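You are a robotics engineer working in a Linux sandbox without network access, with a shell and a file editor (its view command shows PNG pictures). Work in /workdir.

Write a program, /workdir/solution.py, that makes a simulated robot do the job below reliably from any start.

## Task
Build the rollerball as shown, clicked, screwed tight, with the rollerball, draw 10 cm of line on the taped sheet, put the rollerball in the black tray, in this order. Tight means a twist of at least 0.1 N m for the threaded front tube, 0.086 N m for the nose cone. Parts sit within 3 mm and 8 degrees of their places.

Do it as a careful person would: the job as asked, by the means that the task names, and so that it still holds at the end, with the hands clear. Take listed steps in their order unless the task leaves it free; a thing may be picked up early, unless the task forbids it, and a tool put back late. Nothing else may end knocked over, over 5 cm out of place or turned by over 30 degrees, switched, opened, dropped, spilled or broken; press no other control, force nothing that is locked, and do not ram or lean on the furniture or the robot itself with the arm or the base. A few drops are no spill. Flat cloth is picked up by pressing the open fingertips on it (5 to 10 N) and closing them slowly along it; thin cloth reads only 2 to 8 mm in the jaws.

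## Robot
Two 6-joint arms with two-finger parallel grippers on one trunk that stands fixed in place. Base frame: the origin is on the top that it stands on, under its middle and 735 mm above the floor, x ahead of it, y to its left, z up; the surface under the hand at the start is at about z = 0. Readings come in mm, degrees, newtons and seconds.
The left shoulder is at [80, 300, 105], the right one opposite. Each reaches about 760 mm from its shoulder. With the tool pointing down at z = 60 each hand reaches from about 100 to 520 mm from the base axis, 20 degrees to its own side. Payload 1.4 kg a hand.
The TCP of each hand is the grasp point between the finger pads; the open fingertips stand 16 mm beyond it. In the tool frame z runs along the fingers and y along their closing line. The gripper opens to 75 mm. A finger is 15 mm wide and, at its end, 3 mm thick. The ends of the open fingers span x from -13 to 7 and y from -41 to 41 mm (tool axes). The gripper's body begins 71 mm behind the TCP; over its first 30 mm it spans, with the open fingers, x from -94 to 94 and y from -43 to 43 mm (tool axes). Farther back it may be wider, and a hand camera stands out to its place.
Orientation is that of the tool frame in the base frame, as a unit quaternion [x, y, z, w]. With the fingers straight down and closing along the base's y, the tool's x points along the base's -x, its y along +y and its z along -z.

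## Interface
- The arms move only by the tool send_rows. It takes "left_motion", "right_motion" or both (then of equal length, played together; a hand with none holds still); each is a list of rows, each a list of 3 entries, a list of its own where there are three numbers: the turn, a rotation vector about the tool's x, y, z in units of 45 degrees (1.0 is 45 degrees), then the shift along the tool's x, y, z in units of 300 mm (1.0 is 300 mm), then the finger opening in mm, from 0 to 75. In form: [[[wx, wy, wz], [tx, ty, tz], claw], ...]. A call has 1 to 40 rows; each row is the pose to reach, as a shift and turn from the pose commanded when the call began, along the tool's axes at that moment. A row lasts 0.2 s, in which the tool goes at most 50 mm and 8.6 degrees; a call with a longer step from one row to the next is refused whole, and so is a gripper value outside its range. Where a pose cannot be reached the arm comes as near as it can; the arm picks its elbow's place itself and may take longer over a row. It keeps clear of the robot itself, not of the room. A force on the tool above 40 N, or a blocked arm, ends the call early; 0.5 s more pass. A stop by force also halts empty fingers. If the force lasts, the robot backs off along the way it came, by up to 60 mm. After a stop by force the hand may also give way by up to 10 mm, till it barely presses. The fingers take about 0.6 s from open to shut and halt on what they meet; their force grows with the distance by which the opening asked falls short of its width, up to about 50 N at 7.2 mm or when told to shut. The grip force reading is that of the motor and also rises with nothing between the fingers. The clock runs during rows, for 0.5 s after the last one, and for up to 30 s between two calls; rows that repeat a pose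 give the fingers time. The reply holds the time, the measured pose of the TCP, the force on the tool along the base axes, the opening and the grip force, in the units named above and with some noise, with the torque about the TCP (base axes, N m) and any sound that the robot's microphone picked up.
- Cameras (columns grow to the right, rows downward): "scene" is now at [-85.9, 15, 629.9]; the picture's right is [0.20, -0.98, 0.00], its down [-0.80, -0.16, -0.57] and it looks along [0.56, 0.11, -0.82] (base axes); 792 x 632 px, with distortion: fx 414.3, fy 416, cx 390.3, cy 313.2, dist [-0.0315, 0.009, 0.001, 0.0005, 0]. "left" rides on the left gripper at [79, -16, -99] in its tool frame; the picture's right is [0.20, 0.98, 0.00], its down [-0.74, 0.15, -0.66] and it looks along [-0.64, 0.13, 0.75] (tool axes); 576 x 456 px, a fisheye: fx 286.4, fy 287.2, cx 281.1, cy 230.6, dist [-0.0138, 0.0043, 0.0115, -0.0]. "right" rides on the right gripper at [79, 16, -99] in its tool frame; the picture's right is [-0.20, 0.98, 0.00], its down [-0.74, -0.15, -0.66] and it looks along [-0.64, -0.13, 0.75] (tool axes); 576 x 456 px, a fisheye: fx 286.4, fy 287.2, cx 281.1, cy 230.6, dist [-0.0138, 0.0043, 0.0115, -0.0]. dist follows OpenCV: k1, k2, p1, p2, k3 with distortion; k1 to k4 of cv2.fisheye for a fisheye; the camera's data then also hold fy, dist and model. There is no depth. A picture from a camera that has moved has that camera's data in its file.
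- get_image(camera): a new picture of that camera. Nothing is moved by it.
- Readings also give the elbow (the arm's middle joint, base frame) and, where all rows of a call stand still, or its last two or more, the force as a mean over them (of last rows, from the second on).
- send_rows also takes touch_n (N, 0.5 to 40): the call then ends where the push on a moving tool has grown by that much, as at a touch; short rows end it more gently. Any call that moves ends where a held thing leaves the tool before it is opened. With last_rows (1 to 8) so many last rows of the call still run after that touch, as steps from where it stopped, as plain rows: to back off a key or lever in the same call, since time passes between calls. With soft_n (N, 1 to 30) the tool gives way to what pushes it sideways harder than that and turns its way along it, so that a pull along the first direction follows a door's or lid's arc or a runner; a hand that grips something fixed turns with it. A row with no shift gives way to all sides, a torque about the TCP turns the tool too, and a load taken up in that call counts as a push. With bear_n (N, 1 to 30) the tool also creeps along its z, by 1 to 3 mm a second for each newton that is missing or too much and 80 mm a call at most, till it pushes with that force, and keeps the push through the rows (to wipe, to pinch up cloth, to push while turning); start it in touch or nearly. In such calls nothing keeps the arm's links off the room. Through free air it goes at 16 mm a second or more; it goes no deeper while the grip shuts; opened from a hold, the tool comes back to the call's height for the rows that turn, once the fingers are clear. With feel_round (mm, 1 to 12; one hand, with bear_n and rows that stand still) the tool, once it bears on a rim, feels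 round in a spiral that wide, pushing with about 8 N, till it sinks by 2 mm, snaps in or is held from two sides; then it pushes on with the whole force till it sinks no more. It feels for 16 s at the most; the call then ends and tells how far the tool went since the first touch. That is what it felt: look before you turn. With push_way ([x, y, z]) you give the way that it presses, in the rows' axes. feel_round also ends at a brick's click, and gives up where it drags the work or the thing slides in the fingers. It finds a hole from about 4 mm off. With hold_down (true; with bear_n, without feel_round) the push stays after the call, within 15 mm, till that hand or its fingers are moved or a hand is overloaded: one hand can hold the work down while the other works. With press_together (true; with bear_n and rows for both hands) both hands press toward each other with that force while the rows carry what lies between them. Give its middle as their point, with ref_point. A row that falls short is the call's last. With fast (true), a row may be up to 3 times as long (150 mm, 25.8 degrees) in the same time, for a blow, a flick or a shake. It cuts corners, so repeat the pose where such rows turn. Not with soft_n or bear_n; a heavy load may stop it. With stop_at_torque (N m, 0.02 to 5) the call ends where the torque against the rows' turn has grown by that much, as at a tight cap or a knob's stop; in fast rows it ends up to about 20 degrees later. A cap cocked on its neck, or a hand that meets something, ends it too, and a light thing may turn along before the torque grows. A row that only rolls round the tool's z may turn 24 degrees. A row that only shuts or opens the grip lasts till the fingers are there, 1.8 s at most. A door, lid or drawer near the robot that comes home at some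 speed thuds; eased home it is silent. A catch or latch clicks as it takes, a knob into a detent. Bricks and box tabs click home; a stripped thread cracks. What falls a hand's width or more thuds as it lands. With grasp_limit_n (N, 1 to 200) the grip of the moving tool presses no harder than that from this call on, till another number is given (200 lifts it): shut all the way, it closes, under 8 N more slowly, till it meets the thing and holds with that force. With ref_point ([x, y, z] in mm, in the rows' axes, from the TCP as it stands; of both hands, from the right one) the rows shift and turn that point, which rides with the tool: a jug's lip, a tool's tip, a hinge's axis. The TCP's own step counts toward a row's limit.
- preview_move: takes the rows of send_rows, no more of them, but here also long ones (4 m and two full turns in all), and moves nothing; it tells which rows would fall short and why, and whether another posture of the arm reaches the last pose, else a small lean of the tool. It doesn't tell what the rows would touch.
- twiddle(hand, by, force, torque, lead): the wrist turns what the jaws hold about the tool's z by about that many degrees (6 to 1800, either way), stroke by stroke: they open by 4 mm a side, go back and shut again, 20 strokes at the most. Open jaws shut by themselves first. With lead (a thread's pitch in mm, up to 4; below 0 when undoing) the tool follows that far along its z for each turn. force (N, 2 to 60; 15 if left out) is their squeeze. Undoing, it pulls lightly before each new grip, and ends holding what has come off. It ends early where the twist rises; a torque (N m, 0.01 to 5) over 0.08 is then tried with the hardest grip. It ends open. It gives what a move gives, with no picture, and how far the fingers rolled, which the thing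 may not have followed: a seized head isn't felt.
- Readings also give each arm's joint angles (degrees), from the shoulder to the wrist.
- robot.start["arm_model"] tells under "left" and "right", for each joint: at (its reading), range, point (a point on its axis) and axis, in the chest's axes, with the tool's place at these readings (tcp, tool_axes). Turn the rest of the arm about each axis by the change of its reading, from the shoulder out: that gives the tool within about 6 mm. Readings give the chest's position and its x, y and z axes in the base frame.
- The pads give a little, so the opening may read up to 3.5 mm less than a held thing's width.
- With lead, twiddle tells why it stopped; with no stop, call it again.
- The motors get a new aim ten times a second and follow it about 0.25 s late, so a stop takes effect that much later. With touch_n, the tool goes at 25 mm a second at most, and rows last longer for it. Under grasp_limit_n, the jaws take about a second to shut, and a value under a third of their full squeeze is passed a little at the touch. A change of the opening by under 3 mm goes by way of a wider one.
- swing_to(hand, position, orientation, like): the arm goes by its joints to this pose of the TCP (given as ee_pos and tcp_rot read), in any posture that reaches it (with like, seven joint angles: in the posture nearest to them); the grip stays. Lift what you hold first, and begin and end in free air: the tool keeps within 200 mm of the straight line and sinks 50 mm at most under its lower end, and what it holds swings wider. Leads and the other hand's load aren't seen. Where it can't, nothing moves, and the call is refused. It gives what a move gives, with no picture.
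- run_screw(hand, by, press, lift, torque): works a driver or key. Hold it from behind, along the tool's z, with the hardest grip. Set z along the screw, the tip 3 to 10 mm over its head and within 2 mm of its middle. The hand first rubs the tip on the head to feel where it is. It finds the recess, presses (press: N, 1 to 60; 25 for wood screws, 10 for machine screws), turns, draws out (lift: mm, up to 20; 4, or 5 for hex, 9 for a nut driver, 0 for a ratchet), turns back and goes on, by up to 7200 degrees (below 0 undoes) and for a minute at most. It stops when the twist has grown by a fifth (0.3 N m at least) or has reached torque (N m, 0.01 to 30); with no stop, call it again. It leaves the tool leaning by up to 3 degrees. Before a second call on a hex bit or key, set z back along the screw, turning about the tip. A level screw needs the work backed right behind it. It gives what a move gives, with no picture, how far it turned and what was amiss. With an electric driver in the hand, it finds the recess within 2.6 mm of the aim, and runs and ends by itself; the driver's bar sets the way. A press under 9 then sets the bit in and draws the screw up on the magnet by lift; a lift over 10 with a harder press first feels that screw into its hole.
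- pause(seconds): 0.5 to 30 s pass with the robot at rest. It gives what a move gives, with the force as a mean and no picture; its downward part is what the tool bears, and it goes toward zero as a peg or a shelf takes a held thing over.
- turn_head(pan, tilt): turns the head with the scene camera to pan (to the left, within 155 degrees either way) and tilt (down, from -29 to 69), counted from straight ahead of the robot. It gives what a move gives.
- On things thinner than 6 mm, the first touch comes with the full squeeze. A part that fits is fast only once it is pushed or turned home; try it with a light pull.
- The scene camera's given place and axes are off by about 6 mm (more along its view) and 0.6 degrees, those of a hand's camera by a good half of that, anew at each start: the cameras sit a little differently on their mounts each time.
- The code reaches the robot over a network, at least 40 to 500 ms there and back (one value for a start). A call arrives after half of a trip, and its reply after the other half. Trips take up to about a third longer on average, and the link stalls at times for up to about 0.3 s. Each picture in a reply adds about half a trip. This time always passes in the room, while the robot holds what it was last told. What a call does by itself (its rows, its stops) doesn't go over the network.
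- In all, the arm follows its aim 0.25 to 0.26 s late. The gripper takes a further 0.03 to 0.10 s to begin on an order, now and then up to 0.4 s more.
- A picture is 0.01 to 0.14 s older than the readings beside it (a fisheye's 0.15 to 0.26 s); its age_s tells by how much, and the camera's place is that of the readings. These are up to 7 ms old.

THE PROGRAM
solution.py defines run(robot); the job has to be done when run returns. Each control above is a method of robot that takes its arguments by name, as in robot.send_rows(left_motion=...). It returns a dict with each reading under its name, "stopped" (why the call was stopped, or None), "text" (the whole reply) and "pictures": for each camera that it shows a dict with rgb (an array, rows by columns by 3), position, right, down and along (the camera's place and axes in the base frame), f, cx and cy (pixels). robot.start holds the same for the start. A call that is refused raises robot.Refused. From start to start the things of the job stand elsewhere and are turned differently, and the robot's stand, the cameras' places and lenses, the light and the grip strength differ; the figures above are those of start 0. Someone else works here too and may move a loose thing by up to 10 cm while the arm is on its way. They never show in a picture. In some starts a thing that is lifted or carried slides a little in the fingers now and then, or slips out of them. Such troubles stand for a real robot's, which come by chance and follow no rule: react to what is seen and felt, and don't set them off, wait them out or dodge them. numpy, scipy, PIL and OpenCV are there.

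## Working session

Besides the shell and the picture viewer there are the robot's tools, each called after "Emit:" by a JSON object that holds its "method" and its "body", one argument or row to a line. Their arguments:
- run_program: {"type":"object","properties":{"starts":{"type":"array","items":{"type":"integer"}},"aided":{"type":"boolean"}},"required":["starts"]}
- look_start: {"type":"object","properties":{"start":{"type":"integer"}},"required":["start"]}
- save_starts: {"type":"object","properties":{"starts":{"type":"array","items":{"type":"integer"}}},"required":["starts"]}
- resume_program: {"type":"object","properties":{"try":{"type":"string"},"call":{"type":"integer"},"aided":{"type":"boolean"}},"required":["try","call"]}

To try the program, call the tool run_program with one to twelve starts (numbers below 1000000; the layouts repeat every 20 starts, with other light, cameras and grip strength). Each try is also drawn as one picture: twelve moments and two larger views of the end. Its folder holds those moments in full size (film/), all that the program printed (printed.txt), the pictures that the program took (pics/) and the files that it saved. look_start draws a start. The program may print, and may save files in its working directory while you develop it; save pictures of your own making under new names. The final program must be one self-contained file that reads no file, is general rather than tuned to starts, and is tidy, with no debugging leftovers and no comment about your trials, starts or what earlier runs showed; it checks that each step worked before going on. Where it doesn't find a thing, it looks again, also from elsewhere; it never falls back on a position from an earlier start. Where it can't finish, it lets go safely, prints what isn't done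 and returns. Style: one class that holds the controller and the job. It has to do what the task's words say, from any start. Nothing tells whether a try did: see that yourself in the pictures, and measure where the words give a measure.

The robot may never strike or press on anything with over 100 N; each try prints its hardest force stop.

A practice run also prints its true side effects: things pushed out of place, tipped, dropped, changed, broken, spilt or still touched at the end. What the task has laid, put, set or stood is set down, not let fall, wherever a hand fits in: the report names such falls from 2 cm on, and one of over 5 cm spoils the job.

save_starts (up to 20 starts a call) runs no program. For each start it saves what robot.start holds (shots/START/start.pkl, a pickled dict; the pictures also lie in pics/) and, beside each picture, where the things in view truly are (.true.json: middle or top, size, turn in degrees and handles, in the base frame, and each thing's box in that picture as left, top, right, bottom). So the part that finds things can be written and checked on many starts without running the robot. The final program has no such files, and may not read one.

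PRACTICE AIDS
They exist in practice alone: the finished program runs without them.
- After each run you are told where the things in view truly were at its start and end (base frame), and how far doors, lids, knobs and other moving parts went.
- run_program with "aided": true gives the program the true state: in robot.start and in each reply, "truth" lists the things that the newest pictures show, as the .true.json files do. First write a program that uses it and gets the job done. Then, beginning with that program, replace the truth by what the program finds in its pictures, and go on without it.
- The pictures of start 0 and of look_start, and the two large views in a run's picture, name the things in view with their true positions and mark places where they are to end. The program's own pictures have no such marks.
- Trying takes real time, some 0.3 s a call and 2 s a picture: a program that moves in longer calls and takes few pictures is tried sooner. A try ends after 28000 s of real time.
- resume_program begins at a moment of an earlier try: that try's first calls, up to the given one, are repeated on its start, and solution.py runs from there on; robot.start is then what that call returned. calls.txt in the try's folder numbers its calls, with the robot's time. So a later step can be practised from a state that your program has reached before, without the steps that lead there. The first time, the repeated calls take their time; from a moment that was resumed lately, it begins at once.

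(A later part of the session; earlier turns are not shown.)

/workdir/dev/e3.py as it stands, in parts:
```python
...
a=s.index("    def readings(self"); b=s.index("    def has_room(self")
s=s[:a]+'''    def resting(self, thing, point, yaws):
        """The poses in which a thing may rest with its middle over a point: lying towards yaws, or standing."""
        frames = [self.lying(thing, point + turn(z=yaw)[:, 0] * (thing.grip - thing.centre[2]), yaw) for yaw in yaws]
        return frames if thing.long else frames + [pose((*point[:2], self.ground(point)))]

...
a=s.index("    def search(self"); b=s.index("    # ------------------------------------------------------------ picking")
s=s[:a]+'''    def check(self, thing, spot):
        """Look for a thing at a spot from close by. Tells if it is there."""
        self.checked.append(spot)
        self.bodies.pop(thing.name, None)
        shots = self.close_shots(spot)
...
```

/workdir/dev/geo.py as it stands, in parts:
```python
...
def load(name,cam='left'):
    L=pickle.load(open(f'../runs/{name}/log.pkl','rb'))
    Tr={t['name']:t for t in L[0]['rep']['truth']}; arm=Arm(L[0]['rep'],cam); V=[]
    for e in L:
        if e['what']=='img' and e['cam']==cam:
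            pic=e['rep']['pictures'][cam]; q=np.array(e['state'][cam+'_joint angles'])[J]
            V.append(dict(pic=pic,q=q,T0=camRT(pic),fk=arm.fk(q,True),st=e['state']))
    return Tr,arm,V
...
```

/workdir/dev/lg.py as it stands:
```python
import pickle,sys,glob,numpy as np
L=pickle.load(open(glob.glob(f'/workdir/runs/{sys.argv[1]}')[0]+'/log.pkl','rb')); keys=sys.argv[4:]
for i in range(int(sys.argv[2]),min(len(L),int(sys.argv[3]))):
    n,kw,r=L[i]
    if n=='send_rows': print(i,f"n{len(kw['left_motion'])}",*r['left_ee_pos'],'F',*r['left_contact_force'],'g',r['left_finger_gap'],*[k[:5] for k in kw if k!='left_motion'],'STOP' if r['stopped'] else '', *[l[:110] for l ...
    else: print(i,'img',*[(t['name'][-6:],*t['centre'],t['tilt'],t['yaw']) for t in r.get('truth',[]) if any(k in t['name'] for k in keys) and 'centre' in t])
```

```bash
cd /workdir/dev; python3 lg.py 042_start873 402 428 rollerball; echo; python3 lg.py 042_start868 408 435 rollerball; ls /workdir/runs/042_start873 | head -120 | tr '\n' ' '; cat fits.py; cat src/25_things.py
```

```text
402 n2 224.0 118.2 180.1 F 0.7 -1.8 1.1 g 42.4 
403 img ('erball', 220.0, 110.0, 54.0, 0, -92.0)
404 n5 225.9 114.7 73.3 F -0.4 -0.2 1.4 g 42.4 
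405 img ('erball', 220.0, 110.0, 54.0, 0, -92.0)
406 n2 223.8 117.1 69.8 F -0.4 -1.8 0.6 g 42.4 
407 n2 223.9 117.5 68.0 F -0.7 0.3 -0.2 g 42.4 touch 
408 n2 223.7 117.2 65.6 F -0.1 0.6 0.3 g 42.4 touch 
409 n3 223.8 117.2 65.7 F 1.4 0.2 -0.3 g 18.7 grasp 
410 n6 222.7 116.6 105.5 F 0.3 1.4 -1.4 g 18.6 
411 img ('erball', 219.0, 110.0, 93.0, 1, -92.0)
412 n23 254.9 14.5 107.6 F -0.3 3.2 -1.1 g 18.6 
413 n2 254.0 9.5 103.6 F -0.3 -3.0 -0.2 g 18.6 
414 n2 254.2 10.0 73.7 F -0.4 0.7 0.0 g 18.6 
415 n3 254.1 9.3 45.2 F -0.5 -0.5 0.6 g 18.6 touch 
416 n2 254.6 9.1 40.7 F -0.1 1.1 0.1 g 18.6 touch STOP
417 n2 254.7 9.2 40.9 F -0.2 1.1 0.9 g 18.6 touch STOP
418 n3 254.7 9.2 41.0 F 0.5 0.4 1.7 g 27.5 grasp 
419 n13 256.5 17.3 22.2 F -1.0 1.5 -0.2 g 27.5 
420 img ('erball', 256.0, 6.0, 10.0, 90, 127.0)
421 n2 254.1 18.4 21.7 F 0.9 -1.6 -0.6 g 27.5 
422 n2 253.9 18.4 23.4 F 1.5 -1.3 0.1 g 27.5 
423 n2 253.8 17.8 20.7 F 3.1 -4.2 -0.5 g 27.5 touch STOP
424 n2 253.2 18.6 19.7 F 1.6 -1.2 0.9 g 27.5 touch 
425 n3 253.6 18.1 19.8 F -1.6 1.6 -1.1 g 19.0 grasp 
426 n6 253.7 17.9 58.8 F 0.6 0.0 -0.6 g 0.0 
427 n3 254.0 17.7 59.1 F -0.2 1.3 -0.8 g 35.0 grasp 

408 n3 219.7 105.5 155.2 F -0.7 -0.6 -0.1 g 31.1 grasp 
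409 n3 218.9 106.0 198.3 F 0.9 -1.3 0.7 g 31.1 
410 n8 210.0 105.8 200.4 F 1.3 -1.4 1.8 g 43.4 
411 n2 212.0 105.6 190.4 F -0.5 -2.3 0.5 g 43.4 
412 img ('erball', 220.0, 110.0, 54.0, 0, -92.0)
413 n5 217.1 103.5 77.0 F -0.8 -2.7 0.7 g 43.4 
414 img ('erball', 220.0, 110.0, 54.0, 0, -92.0)
415 n2 214.0 104.5 76.7 F -0.2 -1.0 -0.2 g 43.4 
416 n2 212.9 104.7 73.9 F 0.2 -0.8 1.6 g 43.4 touch 
417 n2 213.4 103.9 73.6 F 0.1 0.1 1.0 g 43.4 touch 
418 n3 214.1 103.9 73.3 F -0.9 0.7 1.3 g 18.5 grasp 
419 n6 213.7 105.4 112.0 F -0.3 -1.0 -2.8 g 18.5 
420 img ('erball', 220.0, 111.0, 92.0, 1, -91.0)
421 n23 239.1 1.6 102.2 F 0.5 3.2 -1.0 g 18.5 
422 n2 241.1 -0.7 99.6 F -0.5 -0.3 -0.7 g 18.5 
423 n3 240.6 0.3 68.5 F -1.1 0.3 0.6 g 18.5 
424 n3 242.0 -0.5 38.4 F 1.0 0.0 -0.2 g 18.5 touch STOP
425 n2 242.1 -0.2 39.1 F -0.9 0.2 1.0 g 18.5 touch STOP
426 n3 242.2 0.3 39.0 F -1.1 -2.0 1.1 g 27.6 grasp 
427 n13 254.0 1.5 26.4 F -1.0 2.0 0.1 g 27.6 
428 img ('erball', 261.0, 7.0, 11.0, 90, 119.0)
429 n2 251.3 2.5 26.5 F -1.2 2.5 0.4 g 27.6 
430 n2 251.7 2.3 22.3 F 0.2 -1.1 0.9 g 27.6 touch 
431 n3 251.6 2.5 22.0 F -0.3 0.4 1.4 g 18.9 grasp 
432 n6 252.6 2.1 59.9 F 0.9 0.6 -1.6 g 18.9 
433 n3 252.8 3.8 97.6 F -0.9 0.3 -1.2 g 0.0 
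434 n3 253.1 3.4 98.1 F -0.9 1.2 -0.2 g 35.0 grasp 
calls.txt film film.png fit_001.jpg fit_002.jpg fit_003.jpg fit_004.jpg fit_005.jpg fit_006.jpg fit_007.jpg fit_008.jpg fit_009.jpg fit_010.jpg fit_011.jpg fit_012.jpg fit_013.jpg fit_014.jpg fit_015.jpg fit_016.jpg fit_017.jpg fit_018.jpg fit_019.jpg fit_020.jpg fit_021.jpg fit_022.jpg fit_023.jpg fit_024.jpg fit_025.jpg fit_026.jpg fit_027.jpg fit_028.jpg fit_029.jpg fit_030.jpg fit_031.jpg fit_032.jpg fit_033.jpg fit_034.jpg fit_035.jpg fit_036.jpg fit_037.jpg fit_038.jpg fit_039.jpg fit_040.jpg fit_041.jpg fit_042.jpg fit_043.jpg fit_044.jpg fit_045.jpg fit_046.jpg fit_047.jpg fit_048.jpg fit_049.jpg fit_050.jpg fit_051.jpg fit_052.jpg fit_053.jpg fit_054.jpg fit_055.jpg fit_056.jpg fit_057.jpg fit_058.jpg fit_059.jpg fit_060.jpg fit_061.jpg fit_062.jpg fit_063.jpg fit_064.jpg fit_065.jpg fit_066.jpg fit_067.jpg fit_068.jpg fit_069.jpg fit_070.jpg fit_071.jpg fit_072.jpg fit_073.jpg fit_074.jpg fit_075.jpg fit_076.jpg fit_077.jpg fit_078.jpg fit_079.jpg fit_080.jpg fit_081.jpg fit_082.jpg fit_083.jpg fit_084.jpg fit_085.jpg fit_086.jpg fit_087.jpg fit_088.jpg fit_089.jpg fit_090.jpg fit_091.jpg fit_092.jpg fit_093.jpg fit_094.jpg fit_095.jpg fit_096.jpg fit_097.jpg fit_098.jpg fit_099.jpg fit_100.jpg fit_101.jpg fit_102.jpg fit_103.jpg fit_104.jpg fit_105.jpg fit_106.jpg fit_107.jpg fit_108.jpg fit_109.jpg log.pkl out.txt pics printed.txt solution.py """python3 fits.py RUN|rp "[numbers]" [halfwidth [zoom [cy]]]"""
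import sys,glob,cv2,numpy as np
d='/workdir/v/rp' if sys.argv[1]=='rp' else glob.glob(f'/workdir/runs/{sys.argv[1]}*')[0]
w=int(sys.argv[3]) if len(sys.argv)>3 else 0; k=float(sys.argv[4]) if len(sys.argv)>4 else (1 if w else .5); cy=int(sys.argv[5]) if len(sys.argv)>5 else 600
ims=[]
for i in eval(sys.argv[2]):
    im=cv2.imread(f'{d}/fit_{i:03d}.jpg')
    if im is None: continue
    if w: y=min(cy-w,912-2*w); im=im[y:y+2*w,590-w:590+w]
    im=cv2.resize(im,None,fx=k,fy=k,interpolation=cv2.INTER_AREA if k<1 else cv2.INTER_NEAREST); cv2.putText(im,str(i),(4,18),0,.6,(0,255,255),2); ims.append(im)
n=max(1,1800//ims[0].shape[1])
while len(ims)%n and len(ims)>n: ims.append(ims[0]*0)
cv2.imwrite('/workdir/v/a.png',np.vstack([np.hstack(ims[i:i+n]) for i in range(0,len(ims),n)]))
# ---------------------------------------------------------------- the things of the job

SHEET_SIZE, BOARD_SIZE, TRAY_SIZE = (176, 125, 0.1), (170, 95, 26), (243, 53, 12)
PLATE_SIZE = (48.5, 74.5, 6.7)
SUPPORTS = [('tray', TRAY_SIZE, TRAY_SIZE[2]), ('tray', (235, 45), 4),
            ('holder', PLATE_SIZE, PLATE_SIZE[2]), ('board', BOARD_SIZE, BOARD_SIZE[2])]
SHEET = prism(rectangle(SHEET_SIZE[:2]), 0, SHEET_SIZE[2], step=3, inset=22)
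BOARD = prism(rectangle(BOARD_SIZE[:2]), 0, BOARD_SIZE[2], step=3, inset=3, upright=True, foot=True)
TRAY = prism(rectangle(TRAY_SIZE[:2]), 0, TRAY_SIZE[2], step=3, inset=12, wall=3)
SCREW_HEAD = lathe([(6.7, 3.85), (8.05, 3.85)], rims=[(8.05, 3.85)])
HOLDER = joined((prism(rectangle(PLATE_SIZE[:2]), 0, PLATE_SIZE[2], step=2, inset=1), (0, 0, 0)),
                (lathe([(6.7, 20.75), (33.1, 20.75)], step=2), (0, 0, 0)),
                (SCREW_HEAD, (0, 30, 0)), (SCREW_HEAD, (0, -30, 0)))
HEXAGON = [10.39 * turn(z=angle)[:2, 0] for angle in range(0, 360, 60)]
BARREL_FOOT, BARREL_LENGTH, BARREL_BORE, PEN_LENGTH = 8, 91, 5.55, 155
BARREL = joined((prism(HEXAGON, 0, 75, upright=True, foot=True), (0, 0, 0)),
                (lathe([(75, 7.2), (91, 7.2)], BARREL_BORE, rims=[(91, 7.2), (91, BARREL_BORE)], step=1), (0, 0, 0)))


def part(name, colour, outside, bore, place, peg, grip, tilt, mouth, seat,
         stop=None, turns=0, rims=None, rest=90, faint=0):
    """A part of the pen.

    colour: its tones beside the table's; faint: how much less its edges show; rest: its tilt when it lies.
    place: where it stands, in the board's frame; peg: the radius of the peg there.
    grip: how far up it the fingertips hold it; tilt: the hand's tilt to it that reaches over the pen.
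    Heights along the pen: its lower end meets the rim that it must pass at mouth, is let go at stop
    and ends at seat. The threads have a lead of 1 mm.
    Derived from these: skin, points that show its colour; side, the line that it lies on; centre, its balance
    point; long, if it cannot stand by itself; sunk, if it is hidden in the barrel once it is fitted.
    """
    heights, radii = np.array(outside, float).T
    along = np.linspace(0, heights[-1], int(heights[-1]) + 1)
    rims = rims or [*outside, (heights[-1], bore)]
    if peg and heights[-1] > 10:
        rims = [*rims, (0, peg + 0.6)]
    skin = [circle(z, np.interp(z, heights, radii)) for z in np.linspace(0.2, 0.75, 4) * heights[-1]]
    skin += [circle(heights[-1], (radii[-1] + bore) / 2, 0.5)] * bool(bore)
    return Record(name=name, colour=colour, solid=lathe(outside, bore, rims, step=1), skin=np.vstack(skin),
                  side=np.c_[np.interp(along, heights, radii), 0 * along, along], centre=0.47 * heights[-1] * UP,
                  height=heights[-1], long=heights[-1] > 100, sunk=0 < bore < radii.max() < BARREL_BORE,
                  radius=radii.max(), rest=rest, faint=faint, place=place, peg=peg, grip=grip, tilt=tilt,
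                  mouth=mouth, stop=stop or seat + turns, seat=seat, turns=turns)


GREEN = (-0.7, -0.19, 0.49)
PARTS = [
    part('ink refill', (-0.1, 0.1, 0), [(0, 2.3), (9, 2.3), (9.01, 3), (100, 3), (104, 1.2), (124, 1.2), (125, 0.4)], 0,
         (-66, 26, 5), peg=0, grip=76, tilt=15, mouth=91, seat=30, rims=[(0, 2.3), (9.01, 3)], faint=0.1),
    part('brass weight', (-0.1, 0.7, 0.15), [(0, 4.8), (20, 4.8)], 3.2,
         (66, -26, 26), peg=2.7, grip=15, tilt=13, mouth=155, seat=70, stop=82),
    part('red band', (-0.55, 0.96, -0.38), [(0, 10.3), (6, 10.3)], 7.5,
         (-66, -26, 26), peg=6.8, grip=3.5, tilt=10, mouth=91, seat=75),
    part('threaded front tube', GREEN, [(0, 10.3), (12, 10.3), (13.5, 5.1), (51, 5.1)], 3.4,
         (-22, 26, 26), peg=6.5, grip=5.5, tilt=12, mouth=155, seat=81, turns=4, rest=97, faint=0.08),
    part('black grip sleeve', (-0.8, 0, 0), [(0, 9.5), (26, 9.5)], 5.5,
         (22, 26, 26), peg=4.8, grip=12, tilt=12, mouth=132, seat=94),
    part('white ring', (0.35, 0.1, 0), [(0, 8.8), (5, 8.8)], 5.5,
         (-22, -26, 26), peg=4.8, grip=3.3, tilt=10, mouth=132, seat=120),
    part('nose cone', (-0.35, 0.2, -0.03), [(0, 8.8), (8, 8.8), (25, 2.7)], 1.3,
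         (22, -26, 26), peg=4.5, grip=4.5, tilt=12, mouth=155, seat=124.5, turns=4.5,
         rims=[(0, 8.8), (25, 2.7), (25, 1.3)], rest=106, faint=0.11),
]
REFILL = PARTS[0]
FREE_CORNER = (66, 26, 26)  # the place on the board that no part takes
PLUG = 9  # the length of the refill's black end
PEGS = joined(*((lathe([(0, part.peg), (10, part.peg)]), part.place) for part in PARTS if part.peg))
PEN = Record(name='rollerball', colour=GREEN, skin=np.vstack([circle(z, 10.4) for z in range(10, 75, 10)]),
             solid=joined((BARREL, (0, 0, 0)), *((part.solid, part.seat * UP) for part in PARTS)),
             side=np.array([(9.7, 0, z) for z in range(133)]), centre=66 * UP,
             height=PEN_LENGTH, long=True, sunk=False, radius=10.4, rest=90, faint=0, grip=54)

WALL = 334  # how far the arm may go from the holder, along its plate, towards the side wall
LEAFLET = 262  # likewise ahead of the holder, towards the foot of the leaflet, which leans back
BRUSHES = 222  # likewise to the other side, where low things lie beyond the sheet
TIPS = np.array([0.5, 0, 14])  # where the fingertips hold a standing part, in the tool's frame
PADS = np.array([0, 0, 8.0])  # where the pads hold the pen or a lying part
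WRIST = np.array([-43, 0, -166.0])  # where the wrist's axes meet
HEADROOM = 178  # the height at which the hand passes over the standing pen
TRIES = 7  # how often a step is tried
STROKE = 122  # the length that is drawn
LINE = 106  # how much of it must show
TIGHT = 0.21  # the twist, as read with the wrist's friction in it, that is safely tight for both threads
JOINT_SLACK = 0.2  # by how much a joint may be off its calibration
CALIBRATION = {'offsets': (np.zeros(6), (0.01, 2, 2, 2.5, 2.5, 2.5)), 'sag': (np.full(3, 0.2), 0.3),
               'mount': (np.zeros(6), (4, 4, 4, 0.3, 0.3, 0.3))}
CALIBRATION_VIEWS = [  # over what, how far short of it, how high, yaw and tilt of the tool, opening
    ('sheet', 20, 150, 0, 5, 75), ('sheet', 20, 110, -75, 0, 50), ('sheet', 0, 110, -90, -25, 25),
    ('sheet', 20, 130, 70, 0, 25), ('holder', 70, 160, 30, 30, 50), ('holder', 0, 160, 70, 0, 75),
    ('holder', 0, 160, -70, 0, 20), ('holder', 0, 160, 0, 0, 35), ('holder', 0, 200, 0, 12, 20)]
```

```bash
cd /workdir/dev; cat hook.py; cat > t64.py <<'E'
import pickle,glob,numpy as np
from scipy.spatial.transform import Rotation as R
for d in sorted(glob.glob('/workdir/runs/04[02]_start*')+glob.glob('/workdir/runs/038_start*')):
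    L=pickle.load(open(d+'/log.pkl','rb'))
    for i,(n,kw,r) in enumerate(L):
        if n=='send_rows' and len(kw['left_motion'])==13 and 27<r['left_finger_gap']<28.5 and r['left_ee_pos'][2]<35:
            j=next(k for k in range(i,len(L)) if L[k][0]=='send_rows' and L[k][1]['left_motion'][0][2]==0)
            g=[L[k][2]['left_finger_gap'] for k in range(j,j+8)]
            print(d[-12:],i,L[j][2]['left_ee_pos'],L[j][2]['left_contact_force'][2],L[j][2]['left_gripper_force'],g)
E
timeout 500 python3 t64.py
```

```text
# ================= dev hooks
import pickle, sys, os, time, traceback
np.set_printoptions(precision=2, suppress=True, linewidth=200)
class Tap:
    def __init__(s, r): s.r=r; s.log=[('start',{},r.start)]; s.start=r.start; s.Refused=r.Refused; s.truth={t['name']:t for t in r.start.get('truth',[])}
    def __getattr__(s, name):
        def f(**kw):
            rep=getattr(s.r,name)(**kw); s.log.append((name,kw,rep))
            if name=='get_image': s.truth.update({t['name']:t for t in rep.get('truth',[])})
            return rep
        return f
def overlay(job, shot, names, tag):
    im=(255*(shot.image[...,::-1]/255)**0.75).astype(np.uint8); k=2
    im=cv2.resize(im,None,fx=k,fy=k,interpolation=cv2.INTER_CUBIC)
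    for n in names:
        for u in job.outline(shot,n).pixels:
            x,y=np.int32(((u+.5)*k-.5).round()); im[y,x]=(255,0,255) if n not in ('sheet','holder','rollerball','board','tray','fingers') else (0,0,255) if n!='rollerball' else (0,255,255)
    im=np.ascontiguousarray(im[::-1,::-1]); cv2.putText(im,tag,(300,900),0,0.6,(0,255,255),1)
    job.nfit=getattr(job,'nfit',0)+1; cv2.imwrite(f'fit_{job.nfit:03d}.jpg',im,[1,92])
class Dev(Job):
    def fit(self, shots, names, *a, **kw):
        r=Job.fit(self,shots,names,*a,**kw)
        if len(shots)==1 and not getattr(self,'quiet',0):
            tag=' '.join(f'{n.split()[-1]} {v:.2f}' for n,v in r.items()); overlay(self,shots[-1],names,tag)
            if min(r.values())<0.4: print(f'  fit{self.nfit} c{len(self.robot.log)-1}',tag,'slack',self.slack)
        return r
    def recover(self,thing):
        print('  recover',thing.name,'c',len(self.robot.log)-1,'fit',self.nfit,'held' if self.load else '')
        Job.recover(self,thing)
        t=self.robot.truth.get({'brass weight':'brass balance weight'}.get(thing.name,thing.name)); f=self.frame(thing.name)
        print('NOTE  ->',thing.name[-4:],'c',len(self.robot.log)-1,carry(f,thing.height/2*UP).round(),'S' if stands(f) else round(bearing(f)),t and (t['centre'],t['tilt'],t['yaw']))
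    def watch(self,thing,others=()):
        s=Job.watch(self,thing,others)
        print('  held',thing.name[-5:],'c',len(self.robot.log)-1,'fit',self.nfit,self.local(thing.name)[:3,3].round(1),round(self.pitch(thing),1),self.gap,(self.on_pen(thing)-thing.stop*UP).round(1) if others else '')
        return s
    def confirm(self,shots,thing,frames,*a):
        sc=[np.mean([self.likeness(s,thing,f) for s in shots]) for f in frames if shots]
        print('  confirm',thing.name[-5:],'c',len(self.robot.log)-1,len(shots),[(*frames[k][:3,3].round().tolist(),'S' if stands(frames[k]) else round(bearing(frames[k])),round(float(sc[k]),2)) for k in np.argsort(sc)[::-1][:3]])
        return Job.confirm(self,shots,thing,frames,*a)
    def check(self,thing,spot):
        self.best=None; r=Job.check(self,thing,spot); b=self.best
        print('  check',thing.name[-5:],'c',len(self.robot.log)-1,'fit',self.nfit,spot.round(),r,b and (b.spot.round(),'S' if stands(b.frame) else round(bearing(b.frame)),round(float(b.weight),2))); return r
    def locate(self,*a):
        self.quiet=True; self.best=Job.locate(self,*a); self.quiet=False; return self.best
    def release(self,part):
        def lk(shot,thing,frame):
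            r=Job.likeness(self,shot,thing,frame); e=match(shot,self.outline(shot,thing.name),6)[1]; overlay(self,shot,[thing.name],'release'); print('NOTE' if r+e<0.45 else ' ','shows',thing.name[-5:],round(float(r+e),2),'fit',self.nfit); return r
        self.likeness=lk
        try: Job.release(self,part)
        finally: del self.likeness
    def inked(self,*a): r=Job.inked(self,*a); print('line',r); return r
    def align_tray(self,shot,*a):
        r=Job.align_tray(self,shot,*a); print('  tray',self.frame('tray')[:3,3],round(heading(self.frame('tray')[:3,0]),1),round(match(shot,self.outline(shot,'tray'),2)[1],2)); return r
    def screw(self,part):
        n=len(self.robot.log); Job.screw(self,part); print('  tight',len(self.robot.log)-n,[e[2]['left_moment'][2] for e in self.robot.log[-7:]])
def run(robot):
    tap=Tap(robot); job=Dev(tap)
    t0=time.time(); out=sys.stdout; sys.stdout=open('out.txt','w') if type(robot).__name__!='R' else out
    try: MAIN(job)
    except Exception as e: print('GAVE UP c',len(tap.log),repr(e),[(f.name,f.lineno) for f in traceback.extract_tb(e.__traceback__)][-4:],'gap',job.gap)
    finally:
        print('calls',len(tap.log),'pics',sum(e[0]=='get_image' for e in tap.log),'t',job.reply['time'],'cpu',round(time.process_time()),'real',round(time.time()-t0))
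        if sys.stdout is not out:
            sys.stdout.close(); sys.stdout=out; print(*[l[:90] for l in dict.fromkeys(open('out.txt').read().split('\n')) if l.startswith(('GAVE','calls','line','NOTE','Trouble','Not done','The job'))],sep='\n')
        if type(robot).__name__!='R': pickle.dump(tap.log,open('log.pkl','wb'))
MAIN=lambda job: job.run()Traceback (most recent call last):
  File "/workdir/dev/t64.py", line 8, in <module>
    g=[L[k][2]['left_finger_gap'] for k in range(j,j+8)]
       ~~~~~~~^^^^^^^^^^^^^^^^^^^
KeyError: 'left_finger_gap'
```

```bash
cd /workdir/dev; sed -i "s/L\[k\]\[2\]\['left_finger_gap'\] for k in range(j,j+8)/L[k][2].get('left_finger_gap') for k in range(j,j+6)/; s/print(d\[-12:\],i,/print(d[-12:].replace('_start','_'),i,/" t64.py; timeout 500 python3 t64.py; grep -n "fit\|held" /workdir/runs/042_start873/out.txt | tail -22;  grep -n "fit\|held" /workdir/runs/042_start868/out.txt | tail -22
```

```text
038_702 364 [307.5, 55.0, 18.5] -0.3 51.8 [19.2, 19.2, 19.2, None, 19.2, None]
038_704 367 [300.9, 93.8, 20.5] 0.3 54.3 [17.3, 17.3, 17.3, None, 17.3, None]
038_706 347 [301.8, -3.9, 21.6] 1.0 52.0 [17.6, 17.6, 17.6, None, 17.6, None]
038_707 395 [259.9, -18.5, 25.7] 0.1 59.6 [17.2, 17.2, 17.2, None, 17.2, None]
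038_708 362 [253.3, -6.8, 23.2] 0.2 52.1 [18.8, 18.8, 18.8, None, 18.8, None]
038_709 360 [303.1, 51.2, 20.7] 0.0 58.2 [17.4, 17.4, 17.4, None, 17.4, None]
038_710 368 [302.6, 103.7, 19.8] 0.5 50.3 [19.2, 19.2, 19.2, None, 19.2, None]
038_712 388 [254.6, -5.9, 25.0] -0.8 49.4 [18.0, 18.0, 18.0, None, 18.0, None]
038_713 442 [260.0, 8.6, 23.6] -0.1 54.0 [19.1, 18.9, 17.0, None, 17.0, None]
038_716 379 [302.1, 2.0, 23.0] -0.2 54.3 [17.8, 17.8, 17.8, None, 17.8, None]
038_718 402 [306.8, 97.6, 19.1] 0.4 54.0 [19.2, 19.2, 19.2, None, 19.2, None]
038_719 334 [295.4, 251.2, 17.1] 3.1 53.7 [17.2, 17.2, 17.2, None, 17.2, None]
040_820 369 [305.9, 47.5, 21.0] 0.4 49.6 [17.4, 17.4, 17.4, None, 17.4, None]
040_824 359 [311.1, 125.9, 21.4] 1.2 54.3 [17.5, 17.5, 17.5, None, 17.3, None]
040_825 337 [300.3, 49.3, 20.6] -0.3 49.7 [17.4, 17.4, 17.4, None, 17.4, None]
040_826 349 [303.7, 9.3, 21.3] 0.4 51.9 [19.3, 19.3, 19.3, None, 19.1, None]
040_827 383 [256.5, -5.6, 24.9] 1.3 59.3 [18.5, 18.5, 18.5, None, 18.5, None]
040_830 363 [297.9, 108.1, 18.3] 4.0 46.4 [18.9, 18.9, 18.9, None, 18.9, None]
040_832 349 [252.8, 4.7, 25.7] 1.8 49.7 [18.6, 18.6, 18.6, None, 18.6, None]
040_833 424 [260.1, 21.8, 22.4] 1.2 54.3 [17.0, 17.0, 17.0, None, 17.0, None]
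040_836 342 [302.2, 9.9, 21.1] 2.5 55.0 [17.5, 17.5, 17.5, None, 17.5, None]
040_837 338 [297.8, 59.0, 19.0] 1.0 59.7 [17.3, 17.3, 17.3, None, 17.3, None]
040_838 417 [302.9, 110.8, 20.9] 0.7 54.0 [19.4, 19.4, 19.4, None, 19.4, None]
040_839 350 [302.6, 281.9, 16.9] 0.2 53.5 [17.4, 17.4, 17.4, None, 17.4, None]
042_846 355 [310.5, 22.7, 20.8] -0.1 51.9 [18.7, 18.7, 18.7, None, 18.7, None]
042_864 341 [306.8, 101.6, 22.9] 0.3 53.7 [18.6, 18.6, 18.6, None, 18.6, None]
042_865 370 [298.0, 48.9, 22.1] -0.3 50.1 [17.9, 17.9, 17.9, None, 17.8, None]
042_867 369 [255.3, -4.4, 24.5] -0.1 59.5 [17.5, 17.5, 17.5, None, 17.3, None]
042_868 427 [251.6, 2.5, 22.0] 1.4 51.6 [18.9, 18.9, 0.0, 35.0, 35.0, 35.0]
042_870 354 [301.8, 113.4, 19.8] 0.8 50.7 [19.0, 19.0, 19.0, None, 19.0, None]
042_873 419 [253.6, 18.1, 19.8] -1.1 54.3 [19.0, 0.0, 35.0, 35.0, 35.0, None]
042_876 374 [301.9, 11.8, 23.1] 1.4 55.2 [17.2, 17.2, 17.2, None, 17.2, None]
042_878 435 [303.4, 110.1, 20.2] 0.7 53.5 [17.4, 17.4, 17.4, None, 17.4, None]
042_879 381 [303.2, 278.3, 16.8] 0.9 54.2 [17.4, 17.4, 17.4, None, 17.4, None]
042_893 442 [255.1, 17.3, 17.9] 0.3 53.7 [18.6, 18.6, 18.6, None, 18.2, None]
042_899 368 [302.5, 279.4, 17.9] 2.2 53.7 [17.5, 17.5, 17.5, None, 17.2, None]
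26:  held  ring c 244 fit 64 [ 3.9  0.  16.6] 12.4 16.6 [-0.3 -0.5 39.1]
27:  held  ring c 246 fit 65 [ 3.5  0.  17.2] 12.2 16.6 [ 0.  -0.  17.4]
28:  held  ring c 254 fit 66 [ 2.2  0.  18.5] 10.5 16.6 [ 1.3 -1.2 -1.9]
29:  shows  ring 0.89 fit 67
30:  fit69 c260 cone 0.10 slack [ 0.   -0.06 -0.08 -0.12 -0.08  0.01]
32:  recover nose cone c 260 fit 69 
35:  check  cone c 287 fit 78 [279. 235.   7.] True (array([279., 228.,   8.]), -143, 0.32)
37:  held  cone c 303 fit 81 [6.4 0.  5.8] 104.1 16.3 
38:  held  cone c 324 fit 83 [ 3.   0.  13.3] 70.1 16.3 
39:  fit84 c326 sheet 1.00 holder 0.00 rollerball 0.76 cone 0.70 slack [-0.08 -0.18 -0.09 -0.18 -0.05 -0.1 ]
40:  held  cone c 326 fit 84 [ 3.5  0.  13.1] 68.1 16.2 [ 2.3  1.4 45. ]
41:  fit85 c329 sheet 1.00 holder 0.00 rollerball 0.75 cone 0.69 slack [-0.05 -0.18 -0.18 -0.07  0.05 -0.1 ]
42:  held  cone c 329 fit 85 [ 3.9  0.  12.6] 68.6 16.2 [-0.1  1.6 29.4]
43:  fit86 c332 sheet 1.00 holder 0.00 rollerball 0.78 cone 0.74 slack [-0.12 -0.11 -0.18 -0.18  0.06 -0.12]
44:  held  cone c 332 fit 86 [ 3.5  0.  13.1] 68.2 16.2 [ 0.4 -0.6 30.4]
45:  held  cone c 343 fit 87 [ 4.2  0.  12.5] 69.3 16.2 [-0.4 -0.2 -0.2]
47:  held rball c 411 fit 90 [36.7 -0.4 45.8] 44.8 18.6 
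49:  recover rollerball c 426 fit 91 
50:  check rball c 443 fit 97 [256.  -9.  10.] True (array([256.,  -9.,  10.]), -145, 0.48)
52:  held rball c 461 fit 100 [ 47.2   0.1 -16. ] 120.3 17.3 
53:  held rball c 463 fit 101 [ 47.1   0.2 -15.7] 120.1 17.3 
56:  held rball c 477 fit 105 [ 44.6   0.1 -17.8] 124.1 17.1 
37:  held  ring c 272 fit 73 [ 0.6  0.  17.8] 6.9 16.4 [ 0.1  0.2 -1.6]
38:  shows  ring 0.93 fit 74
40:  recover nose cone c 285 fit 78 
44:  recover nose cone c 297 fit 80 
47:  check  cone c 320 fit 90 [260. 202.   7.] True (array([261., 203.,   7.]), -61, 0.36)
49:  held  cone c 337 fit 93 [ 4.4  0.  13.7] 68.6 16.4 
50:  fit94 c339 sheet 0.38 holder 0.00 rollerball 0.38 cone 0.60 slack [-0.62 -0.32  0.18 -0.25 -0.01 -0.03]
51:  held  cone c 339 fit 94 [ 5.2  0.  12.7] 71.3 16.4 [-1.5  3.4 40.8]
52:  fit95 c342 sheet 0.51 holder 0.00 rollerball 0.46 cone 0.64 slack [-0.73 -0.28  0.28 -0.49 -0.07 -0.25]
53:  held  cone c 342 fit 95 [ 5.3  0.  12.6] 71.6 16.4 [ 0.9  1.6 30. ]
54:  fit96 c344 sheet 0.56 holder 0.00 rollerball 0.36 cone 0.59 slack [-0.71 -0.32  0.3  -0.51  0.06 -0.35]
55:  held  cone c 344 fit 96 [ 5.2  0.  12.8] 71.7 16.4 [-0.5 -0.7 30. ]
56:  fit97 c348 sheet 0.58 holder 0.00 rollerball 0.43 cone 0.63 slack [-0.65 -0.29  0.23 -0.38  0.05 -0.29]
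57:  held  cone c 348 fit 97 [ 5.3  0.  12.7] 71.7 16.4 [-0.8  0.4 30. ]
58:  fit98 c352 sheet 0.28 holder 0.00 rollerball 0.35 cone 0.77 slack [-0.66 -0.41  0.57 -0.73 -0.45 -0.62]
59:  held  cone c 352 fit 98 [ 5.9  0.  12.4] 71.9 16.4 [ 0.2  0.4 -3.1]
61:  held rball c 420 fit 101 [38.1  0.6 46.5] 44.2 18.5 
63:  recover rollerball c 433 fit 102 
64:  check rball c 450 fit 108 [256. -17.   9.] True (array([256., -17.,  10.]), -149, 0.41)
66:  held rball c 467 fit 111 [ 50.1  -0.6 -19.6] 120.6 17.8 
67:  held rball c 469 fit 112 [ 49.4  -0.7 -19.6] 120.5 17.8 
70:  held rball c 483 fit 116 [ 47.5  -0.6 -15.9] 118.4 17.1 
```

```bash
cd /workdir/dev; python3 - <<'E'
import cv2,numpy as np
ims=[]
for d,n in (('042_start873',91),('042_start873',99),('042_start868',102),('042_start868',110)):
    im=cv2.imread(f'/workdir/runs/{d}/fit_{n:03d}.jpg')[330:830,340:840]
    cv2.putText(im,f'{d[-3:]} {n}',(4,18),0,.6,(0,255,255),2); ims.append(im)
cv2.imwrite('/workdir/v/a.png',np.vstack([np.hstack(ims[:2]),np.hstack(ims[2:])]))
E
python3 - <<'E'
import pickle
for d,r in (('042_start873',(425,426)),('042_start868',(431,432,433))):
    L=pickle.load(open(f'/workdir/runs/{d}/log.pkl','rb'))
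    for i in r: print(d,i,L[i][2]['text'][:700].replace('\n',' | ')); print()
E
```

```text
042_start873 425 time: 712.1 | left_ee_pos: [253.6, 18.1, 19.8] | left_tcp_rot: [0.903, 0.35, -0.244, 0.051] | left_contact_force: [-1.6, 1.6, -1.1] | left_mean force: [-1.16, 1.4, 0.05] | left_moment: [-0.02, 0.03, 0.0] | left_finger_gap: 19.0 | left_gripper_force: 54.3 | left_joint angles: [48.7, 22.8, 0.0, 101.4, 60.4, 61.5, -90.2] | left_elbow: [141.1, 208.0, 348.1] | right_ee_pos: [397.0, -298.5, 131.2] | right_tcp_rot: [0.003, 1.0, 0.001, -0.002] | right_contact_force: [0.0, 0.6, 0.0] | right_mean force: [0.15, -0.12, 0.09] | right_moment: [0.03, -0.02, 0.03] | right_finger_gap: 75.0 | right_gripper_force: 0.0 | right_joint angles: [0.2, 24.9, 0.0, 72.7, 82.6, 89.9, 0.4] | right_elbow: [190.8, -300.2, 344.0] | left joints allow a turn abou

042_start873 426 time: 714.0 | left_ee_pos: [253.7, 17.9, 58.8] | left_tcp_rot: [0.904, 0.349, -0.244, 0.051] | left_contact_force: [0.6, 0.0, -0.6] | left_moment: [-0.01, 0.0, 0.04] | left_finger_gap: 0.0 | left_gripper_force: 41.1 | left_joint angles: [48.7, 20.5, 0.0, 95.5, 68.7, 61.5, -90.3] | left_elbow: [133.8, 215.9, 352.0] | right_ee_pos: [397.0, -298.5, 131.2] | right_tcp_rot: [0.003, 1.0, 0.001, -0.002] | right_contact_force: [-0.1, -0.8, -0.4] | right_moment: [-0.03, -0.01, -0.02] | right_finger_gap: 75.0 | right_gripper_force: 0.0 | right_joint angles: [0.2, 24.9, 0.0, 72.7, 82.6, 89.9, 0.4] | right_elbow: [190.8, -300.2, 344.0] | left joints allow a turn about the tool's z of: [20.0, -220.0] | chest position: [-0.1, -0.0, 104.9] | c

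042_start868 431 time: 760.2 | left_ee_pos: [251.6, 2.5, 22.0] | left_tcp_rot: [0.93, 0.26, -0.252, 0.066] | left_contact_force: [-0.3, 0.4, 1.4] | left_mean force: [0.22, 0.24, 1.62] | left_moment: [0.03, 0.0, -0.01] | left_finger_gap: 18.9 | left_gripper_force: 51.6 | left_joint angles: [50.0, 24.4, 0.0, 98.8, 62.5, 60.3, -100.3] | left_elbow: [143.1, 200.9, 344.9] | right_ee_pos: [400.0, -297.9, 130.6] | right_tcp_rot: [0.0, 1.0, 0.002, 0.003] | right_contact_force: [-0.3, -0.6, -0.6] | right_mean force: [0.09, -0.05, 0.01] | right_moment: [-0.01, 0.01, 0.03] | right_finger_gap: 74.9 | right_gripper_force: 0.2 | right_joint angles: [0.3, 24.9, 0.0, 72.8, 81.8, 89.8, 0.3] | right_elbow: [191.1, -298.9, 343.9] | left joints allow a turn about t

042_start868 432 time: 762.1 | left_ee_pos: [252.6, 2.1, 59.9] | left_tcp_rot: [0.93, 0.26, -0.253, 0.065] | left_contact_force: [0.9, 0.6, -1.6] | left_moment: [-0.04, -0.03, 0.0] | left_finger_gap: 18.9 | left_gripper_force: 52.5 | left_joint angles: [49.9, 22.4, 0.0, 92.7, 70.7, 60.3, -100.5] | left_elbow: [138.0, 208.1, 349.2] | right_ee_pos: [400.0, -297.9, 130.6] | right_tcp_rot: [0.0, 1.0, 0.002, 0.003] | right_contact_force: [0.1, 0.5, -0.6] | right_moment: [0.0, -0.01, 0.04] | right_finger_gap: 74.9 | right_gripper_force: 0.0 | right_joint angles: [0.3, 24.9, 0.0, 72.8, 81.8, 89.8, 0.3] | right_elbow: [191.1, -298.9, 343.9] | left joints allow a turn about the tool's z of: [10.0, -230.0] | chest position: [-0.2, -0.1, 105.0] | chest axe

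042_start868 433 time: 763.4 | left_ee_pos: [252.8, 3.8, 97.6] | left_tcp_rot: [0.93, 0.26, -0.253, 0.065] | left_contact_force: [-0.9, 0.3, -1.2] | left_moment: [-0.05, -0.01, 0.01] | left_finger_gap: 0.0 | left_gripper_force: 39.9 | left_joint angles: [49.7, 21.2, 0.0, 85.8, 78.9, 60.3, -100.6] | left_elbow: [135.0, 211.9, 350.9] | right_ee_pos: [400.0, -297.9, 130.6] | right_tcp_rot: [0.0, 1.0, 0.002, 0.003] | right_contact_force: [-0.7, 0.4, -0.4] | right_moment: [0.02, 0.06, 0.04] | right_finger_gap: 74.9 | right_gripper_force: 0.0 | right_joint angles: [0.3, 24.9, 0.0, 72.8, 81.8, 89.8, 0.3] | right_elbow: [191.1, -298.9, 343.9] | left joints allow a turn about the tool's z of: [10.0, -230.0] | chest position: [-0.2, -0.1, 105.0] | chest a
```

View /workdir/v/a.png

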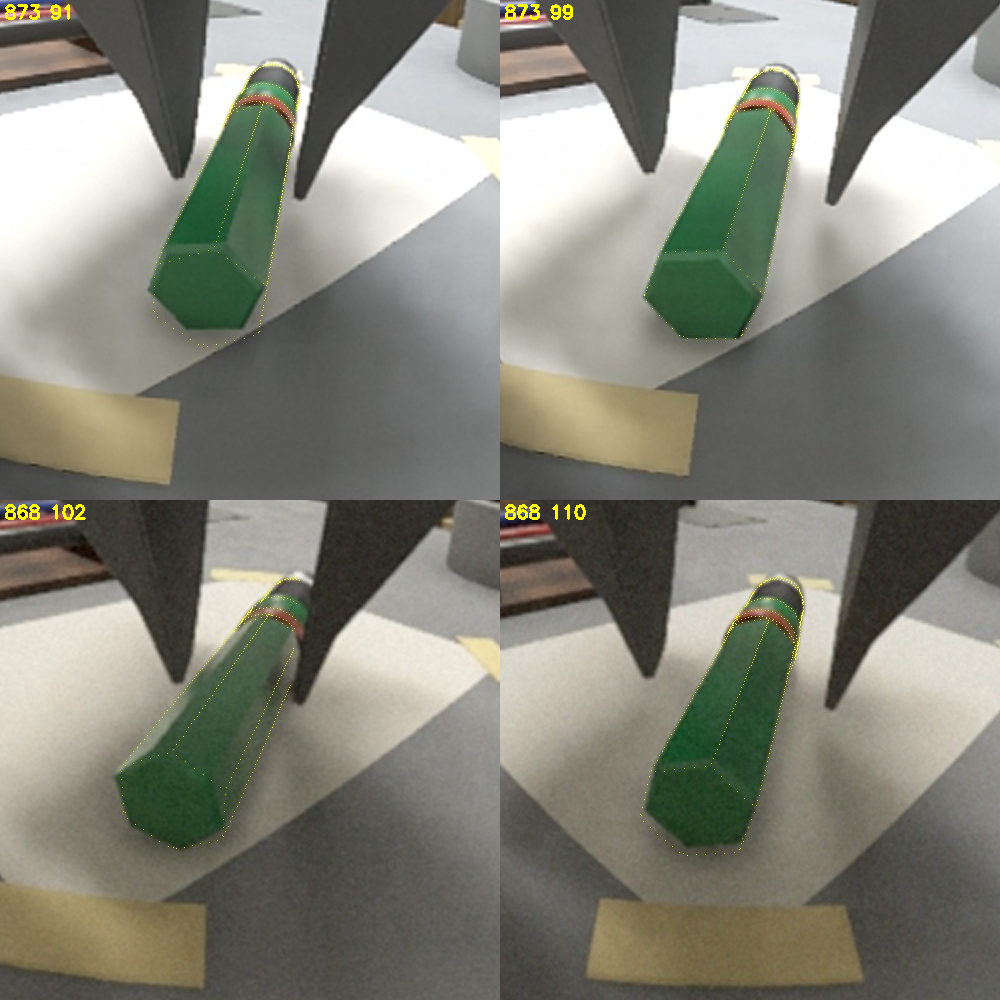

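```bash
cd /workdir/dev; python3 lg.py 042_start846 360 385 rollerball; echo; python3 lg.py 042_start864 345 372 rollerball; tail -12 /workdir/runs/042_start846/out.txt; tail -18 /workdir/runs/042_start864/out.txt; ls /workdir/runs/042_start846/pics | tail -12
```

```text
360 n2 309.5 22.6 24.0 F -2.0 0.9 0.1 g 27.7 
361 n2 310.2 22.7 20.5 F -0.4 0.2 -0.6 g 27.7 touch STOP
362 n3 310.5 22.7 20.8 F -0.1 0.1 -0.1 g 18.7 grasp 
363 n6 311.0 22.5 60.3 F -1.2 0.3 -1.3 g 18.7 
364 n3 310.3 22.6 93.0 F 0.4 0.5 -1.3 g 18.7 
365 img ('erball', 314.0, 23.0, 82.0, 90, 127.0)
366 n16 234.7 -20.9 145.9 F 1.0 3.0 -0.1 g 18.7 
367 img ('erball', 241.0, -18.0, 141.0, 172, 157.0)
368 n2 235.4 -19.3 146.6 F 0.3 -2.8 -0.5 g 18.7 
369 n2 235.7 -19.6 122.6 F 0.3 -0.4 0.4 g 18.7 touch 
370 n2 236.1 -19.6 113.4 F -0.5 2.7 0.0 g 18.7 touch STOP
371 n2 237.1 -19.9 113.3 F -0.2 1.4 -0.3 g 18.7 touch STOP
372 n30 357.9 -19.6 106.4 F -3.1 3.1 5.4 g 17.3 bear_ push_ 
373 n3 358.2 -21.2 128.9 F 0.4 0.4 -1.3 g 17.3 
374 n23 327.5 66.3 94.9 F 1.2 -2.1 0.0 g 17.3 
375 n11 312.2 49.9 117.8 F -4.8 4.0 -2.1 g 17.3 
376 img ('erball', 304.0, 49.0, 109.0, 109, -61.0)
377 n6 388.2 112.4 195.6 F 2.9 -1.0 1.2 g 17.3 
378 img ('erball', 383.0, 114.0, 187.0, 95, -110.0)
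379 n13 467.4 -0.8 94.8 F 1.1 -0.1 0.5 g 17.3 
380 n3 466.7 -3.1 57.6 F 4.2 -1.1 -0.2 g 17.3 
381 img ('erball', 468.0, 1.0, 46.0, 83, 165.0)
382 n2 470.2 -8.1 48.1 F -4.3 1.0 -1.7 g 17.3 
383 n2 470.9 -7.3 45.8 F -1.1 0.9 0.0 g 17.3 
384 n2 470.7 -6.7 44.7 F -1.7 1.4 -1.6 g 17.3 touch STOP

345 n2 306.7 102.1 22.9 F 0.3 -1.3 1.2 g 27.6 touch 
346 n3 306.8 101.6 22.9 F -1.1 0.1 0.3 g 18.6 grasp 
347 n6 306.9 101.2 62.3 F 0.2 -0.2 -2.0 g 18.6 
348 n3 306.0 101.6 96.2 F 1.3 0.3 -1.1 g 18.6 
349 img ('erball', 309.0, 106.0, 84.0, 90, 131.0)
350 n15 231.0 83.5 134.5 F -0.4 3.2 -0.1 g 18.6 
351 img ('erball', 241.0, 84.0, 139.0, 170, 135.0)
352 n2 231.7 84.0 135.7 F -0.1 0.5 -1.0 g 18.6 
353 n2 232.2 84.7 110.7 F -0.5 1.3 -0.1 g 18.6 touch 
354 n2 233.2 85.0 104.0 F 0.4 0.2 0.0 g 18.6 touch STOP
355 n2 233.6 85.3 103.6 F -0.8 0.0 -2.1 g 18.6 touch STOP
356 n30 355.6 84.0 95.7 F -2.2 1.7 4.0 g 17.2 bear_ push_ 
357 n3 356.8 81.3 120.5 F -0.8 -0.8 -1.6 g 17.2 
358 n23 314.5 162.3 95.5 F -0.3 -1.0 -1.3 g 17.2 
359 n9 308.1 150.2 115.8 F -1.1 0.2 -1.1 g 17.2 
360 img ('erball', 302.0, 151.0, 106.0, 107, -89.0)
361 n5 311.7 8.6 119.1 F -4.3 2.5 -1.0 g 17.2 
362 img ('erball', 306.0, 8.0, 108.0, 107, -88.0)
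363 img ('erball', 306.0, 8.0, 108.0, 107, -88.0)
364 n23 246.1 81.1 110.5 F 0.1 -1.2 -0.8 g 17.2 
365 n9 231.9 60.7 134.3 F -0.3 -2.2 -1.0 g 17.2 
366 img ('erball', 243.0, 59.0, 140.0, 170, 116.0)
367 n2 231.2 61.1 136.2 F 1.4 0.9 0.5 g 17.2 
368 n2 231.7 60.3 113.2 F -0.2 -0.2 -0.4 g 17.2 touch 
369 n2 232.8 60.9 102.5 F -0.1 0.3 -0.3 g 17.2 touch STOP
370 n2 233.4 60.7 102.6 F 0.5 -0.1 -1.4 g 17.2 touch STOP
371 n30 357.0 57.6 98.7 F -1.7 1.9 4.5 g 17.2 bear_ push_ 
  tight 47 [0.18, 0.14, 0.15, 0.15, 0.26, 0.26, 0.05]
  fit81 c340 holder 0.00 rollerball 0.73 slack [ 0.1   0.04  0.03  0.   -0.13  0.03]
  held rball c 347 fit 83 [44.2 -1.  38.5] 54.2 18.7 
  held rball c 365 fit 85 [ 45.6   0.1 -12.8] 119.1 18.7 
  held rball c 367 fit 86 [ 44.9   0.3 -12.1] 119.1 18.7 
line 106
  tray [468.15 -35.71  -0.04] 87.7 0.7
  held rball c 381 fit 90 [49.3 -0.  -9.2] 112.4 17.3 
  tray [471.37 -35.84  -0.3 ] 87.4 0.65
  tray [468.41 -32.53   0.28] 87.8 0.66
The job is done.
calls 401 pics 72 t 696.4 cpu 70 real 1607
  tight 51 [0.11, 0.12, 0.18, 0.18, 0.21, 0.26, 0.03]
  fit80 c325 holder 0.00 rollerball 0.76 slack [ 0.16  0.06  0.06 -0.05 -0.26  0.16]
  held rball c 334 fit 82 [41.4 -0.8 39.7] 53.8 18.9 
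  held rball c 349 fit 84 [ 46.5  -0.7 -16. ] 120.9 18.6 
  held rball c 351 fit 85 [ 46.   -0.7 -15.6] 121.0 18.6 
line 104
Trouble: the line is too short.
  recover rollerball c 362 fit 87 held
NOTE  -> ball c 362 [337.  14.  94.] 3 ([306.0, 8.0, 108.0], 107, -88.0)
  held rball c 363 fit 88 [49.8  0.7 -4.8] 108.9 17.2 
  held rball c 366 fit 89 [49.6  1.  -3.7] 108.2 17.2 
line 128
  tray [443.37 243.63   0.56] 76.6 0.7
  held rball c 380 fit 93 [49.9  0.4 -4.8] 108.5 17.2 
  tray [439.21 244.62   0.26] 76.7 0.74
  tray [443.54 243.51   0.67] 76.5 0.7
The job is done.
calls 390 pics 75 t 808.6 cpu 77 real 1702
412_left.json
412_left.png
414_left.json
414_left.png
424_left.json
424_left.png
426_left.json
426_left.png
429_left.json
429_left.png
448_left.json
448_left.png
```

```bash
cd /workdir/dev; cat off.py | head -60; ls /workdir/runs/042_start846/film; cat /workdir/runs/042_start846/calls.txt | tail -5; ls /workdir/runs/042_start846/pics | wc -l; cat /workdir/runs/042_start846/pics/448_left.json
```

```text
"""offline access to logged runs: job_of(run) is calibrated from the log; shot_of(job,i) is the picture of call i"""
import glob,pickle,os,sys,numpy as np
exec(compile(''.join(open(f).read() for f in sorted(glob.glob('/workdir/dev/src/*.py'))),'src','exec'))
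from eng import draw,sheet
np.set_printoptions(precision=2,suppress=True,linewidth=200)
def log_of(run): return pickle.load(open(glob.glob(f'/workdir/runs/{run}')[0]+'/log.pkl','rb'))
class Off(Job):
    def __init__(s,L):
        s.L=L; s.i=0; Job.__init__(s,Record(start=L[0][2],get_image=lambda camera:s.L[s.i][2]))
    def goto(s,i):
        s.i=i; j=i
        while s.L[j][0]=='get_image': j-=1
        s.note(s.L[j][2]); return Job.look(s)
    def look(s):
        i=s.i+1
        while s.L[i][0]!='get_image': i+=1
        return s.goto(i)
    def travel(s,*a): pass
    rise=travel
    def pics(s): return [i for i,e in enumerate(s.L) if e[0]=='get_image' and e[1].get('camera')=='left']
    def truth(s,name,i=None):
        for e in s.L[(i or s.i)::-1]:
            for t in e[2].get('truth',[]):
                if name in t['name']: return t
def job_of(run):
    job=Off(log_of(run)); c=f'/tmp/cal_{run}.pkl'
    if not os.path.exists(c):
        job.calibrate(); pickle.dump(({k:job.values[k] for k in CALIBRATION},job.frame('holder'),job.frame('sheet')),open(c,'wb'))
    v,h,s=pickle.load(open(c,'rb')); job.values.update(v); job.slack=np.zeros(6); job.place('sheet',SHEET,s,0); job.place('holder',HOLDER,h,0,margin=.3); job.stand_pen(); job.table=h[2,3]
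    return job
def to_mine(job):
    """takes true places to the calibrated frame"""
    B=[t for t in job.L[0][2]['truth'] if t['name']=='rollerball'] or [job.truth('rollerball',20)]; B=np.r_[B[0]['centre'][:2],0]; h=job.frame('holder'); S=job.frame('sheet')
    return pose(h[:3,3],turn(z=(heading(S[:3,0])+90)%180-90))@pose(-B)
def staged(run,built):
    """job with board, tray and pen as they were with so many parts built"""
    job=job_of(run); M=to_mine(job); P=job.pics(); b=job.truth('board',P[11]); job.built=PARTS[:built]; job.stand_pen()
    job.set_out(pose((*carry(M,b['centre'])[:2],job.table),turn(z=b['yaw']))); job.sight_board(job.goto(P[11]),20)
    t=job.truth('tray',len(job.L)-1); job.place('tray',TRAY,pose((*carry(M,t.get('top',t.get('centre')))[:2],job.table),turn(z=t['yaw'])),0)
    return job,M
def show(job,shots,names=(),k=1.0,marks=()):
    ims=[]
    for s in shots:
        im=cv2.resize(np.uint8(255*(s.image[...,::-1]/255)**.8),None,fx=k,fy=k,interpolation=cv2.INTER_CUBIC)
        for n in names:
            for u in job.outline(s,n).pixels: im[tuple(np.int32((u[::-1]+.5)*k))]=(255,0,255)
        for m in marks: cv2.circle(im,tuple(np.int32((job.pixels(s,np.array(m,float))+.5)*k)),int(22*k),(0,255,255),1)
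        ims.append(im[::-1,::-1])
    n=max(1,1800//ims[0].shape[1])
    while len(ims)%n and len(ims)>n: ims.append(ims[0]*0)
    cv2.imwrite('/workdir/v/a.png',np.vstack([np.hstack(ims[i:i+n]) for i in range(0,len(ims),n)]))
00_0s.png
01_28s.png
02_73s.png
03_95s.png
04_120s.png
05_167s.png
06_208s.png
07_288s.png
08_362s.png
09_449s.png
10_639s.png
11_696s.png
396 688.7 s send_rows
397 690.2 s send_rows
398 693.1 s send_rows
399 693.2 s get_image
400 696.4 s send_rows
150
{"position": [296.9, 147.2, 275.4], "right": [0.3057, 0.9501, -0.0621], "down": [0.573, -0.1315, 0.809], "along": [0.7605, -0.2828, -0.5846], "f": 286.4, "cx": 281.1, "cy": 230.6, "fy": 287.2, "dist": [-0.0138, 0.0043, 0.0115, -0.0], "model": "fisheye", "age_s": 0.197}
```

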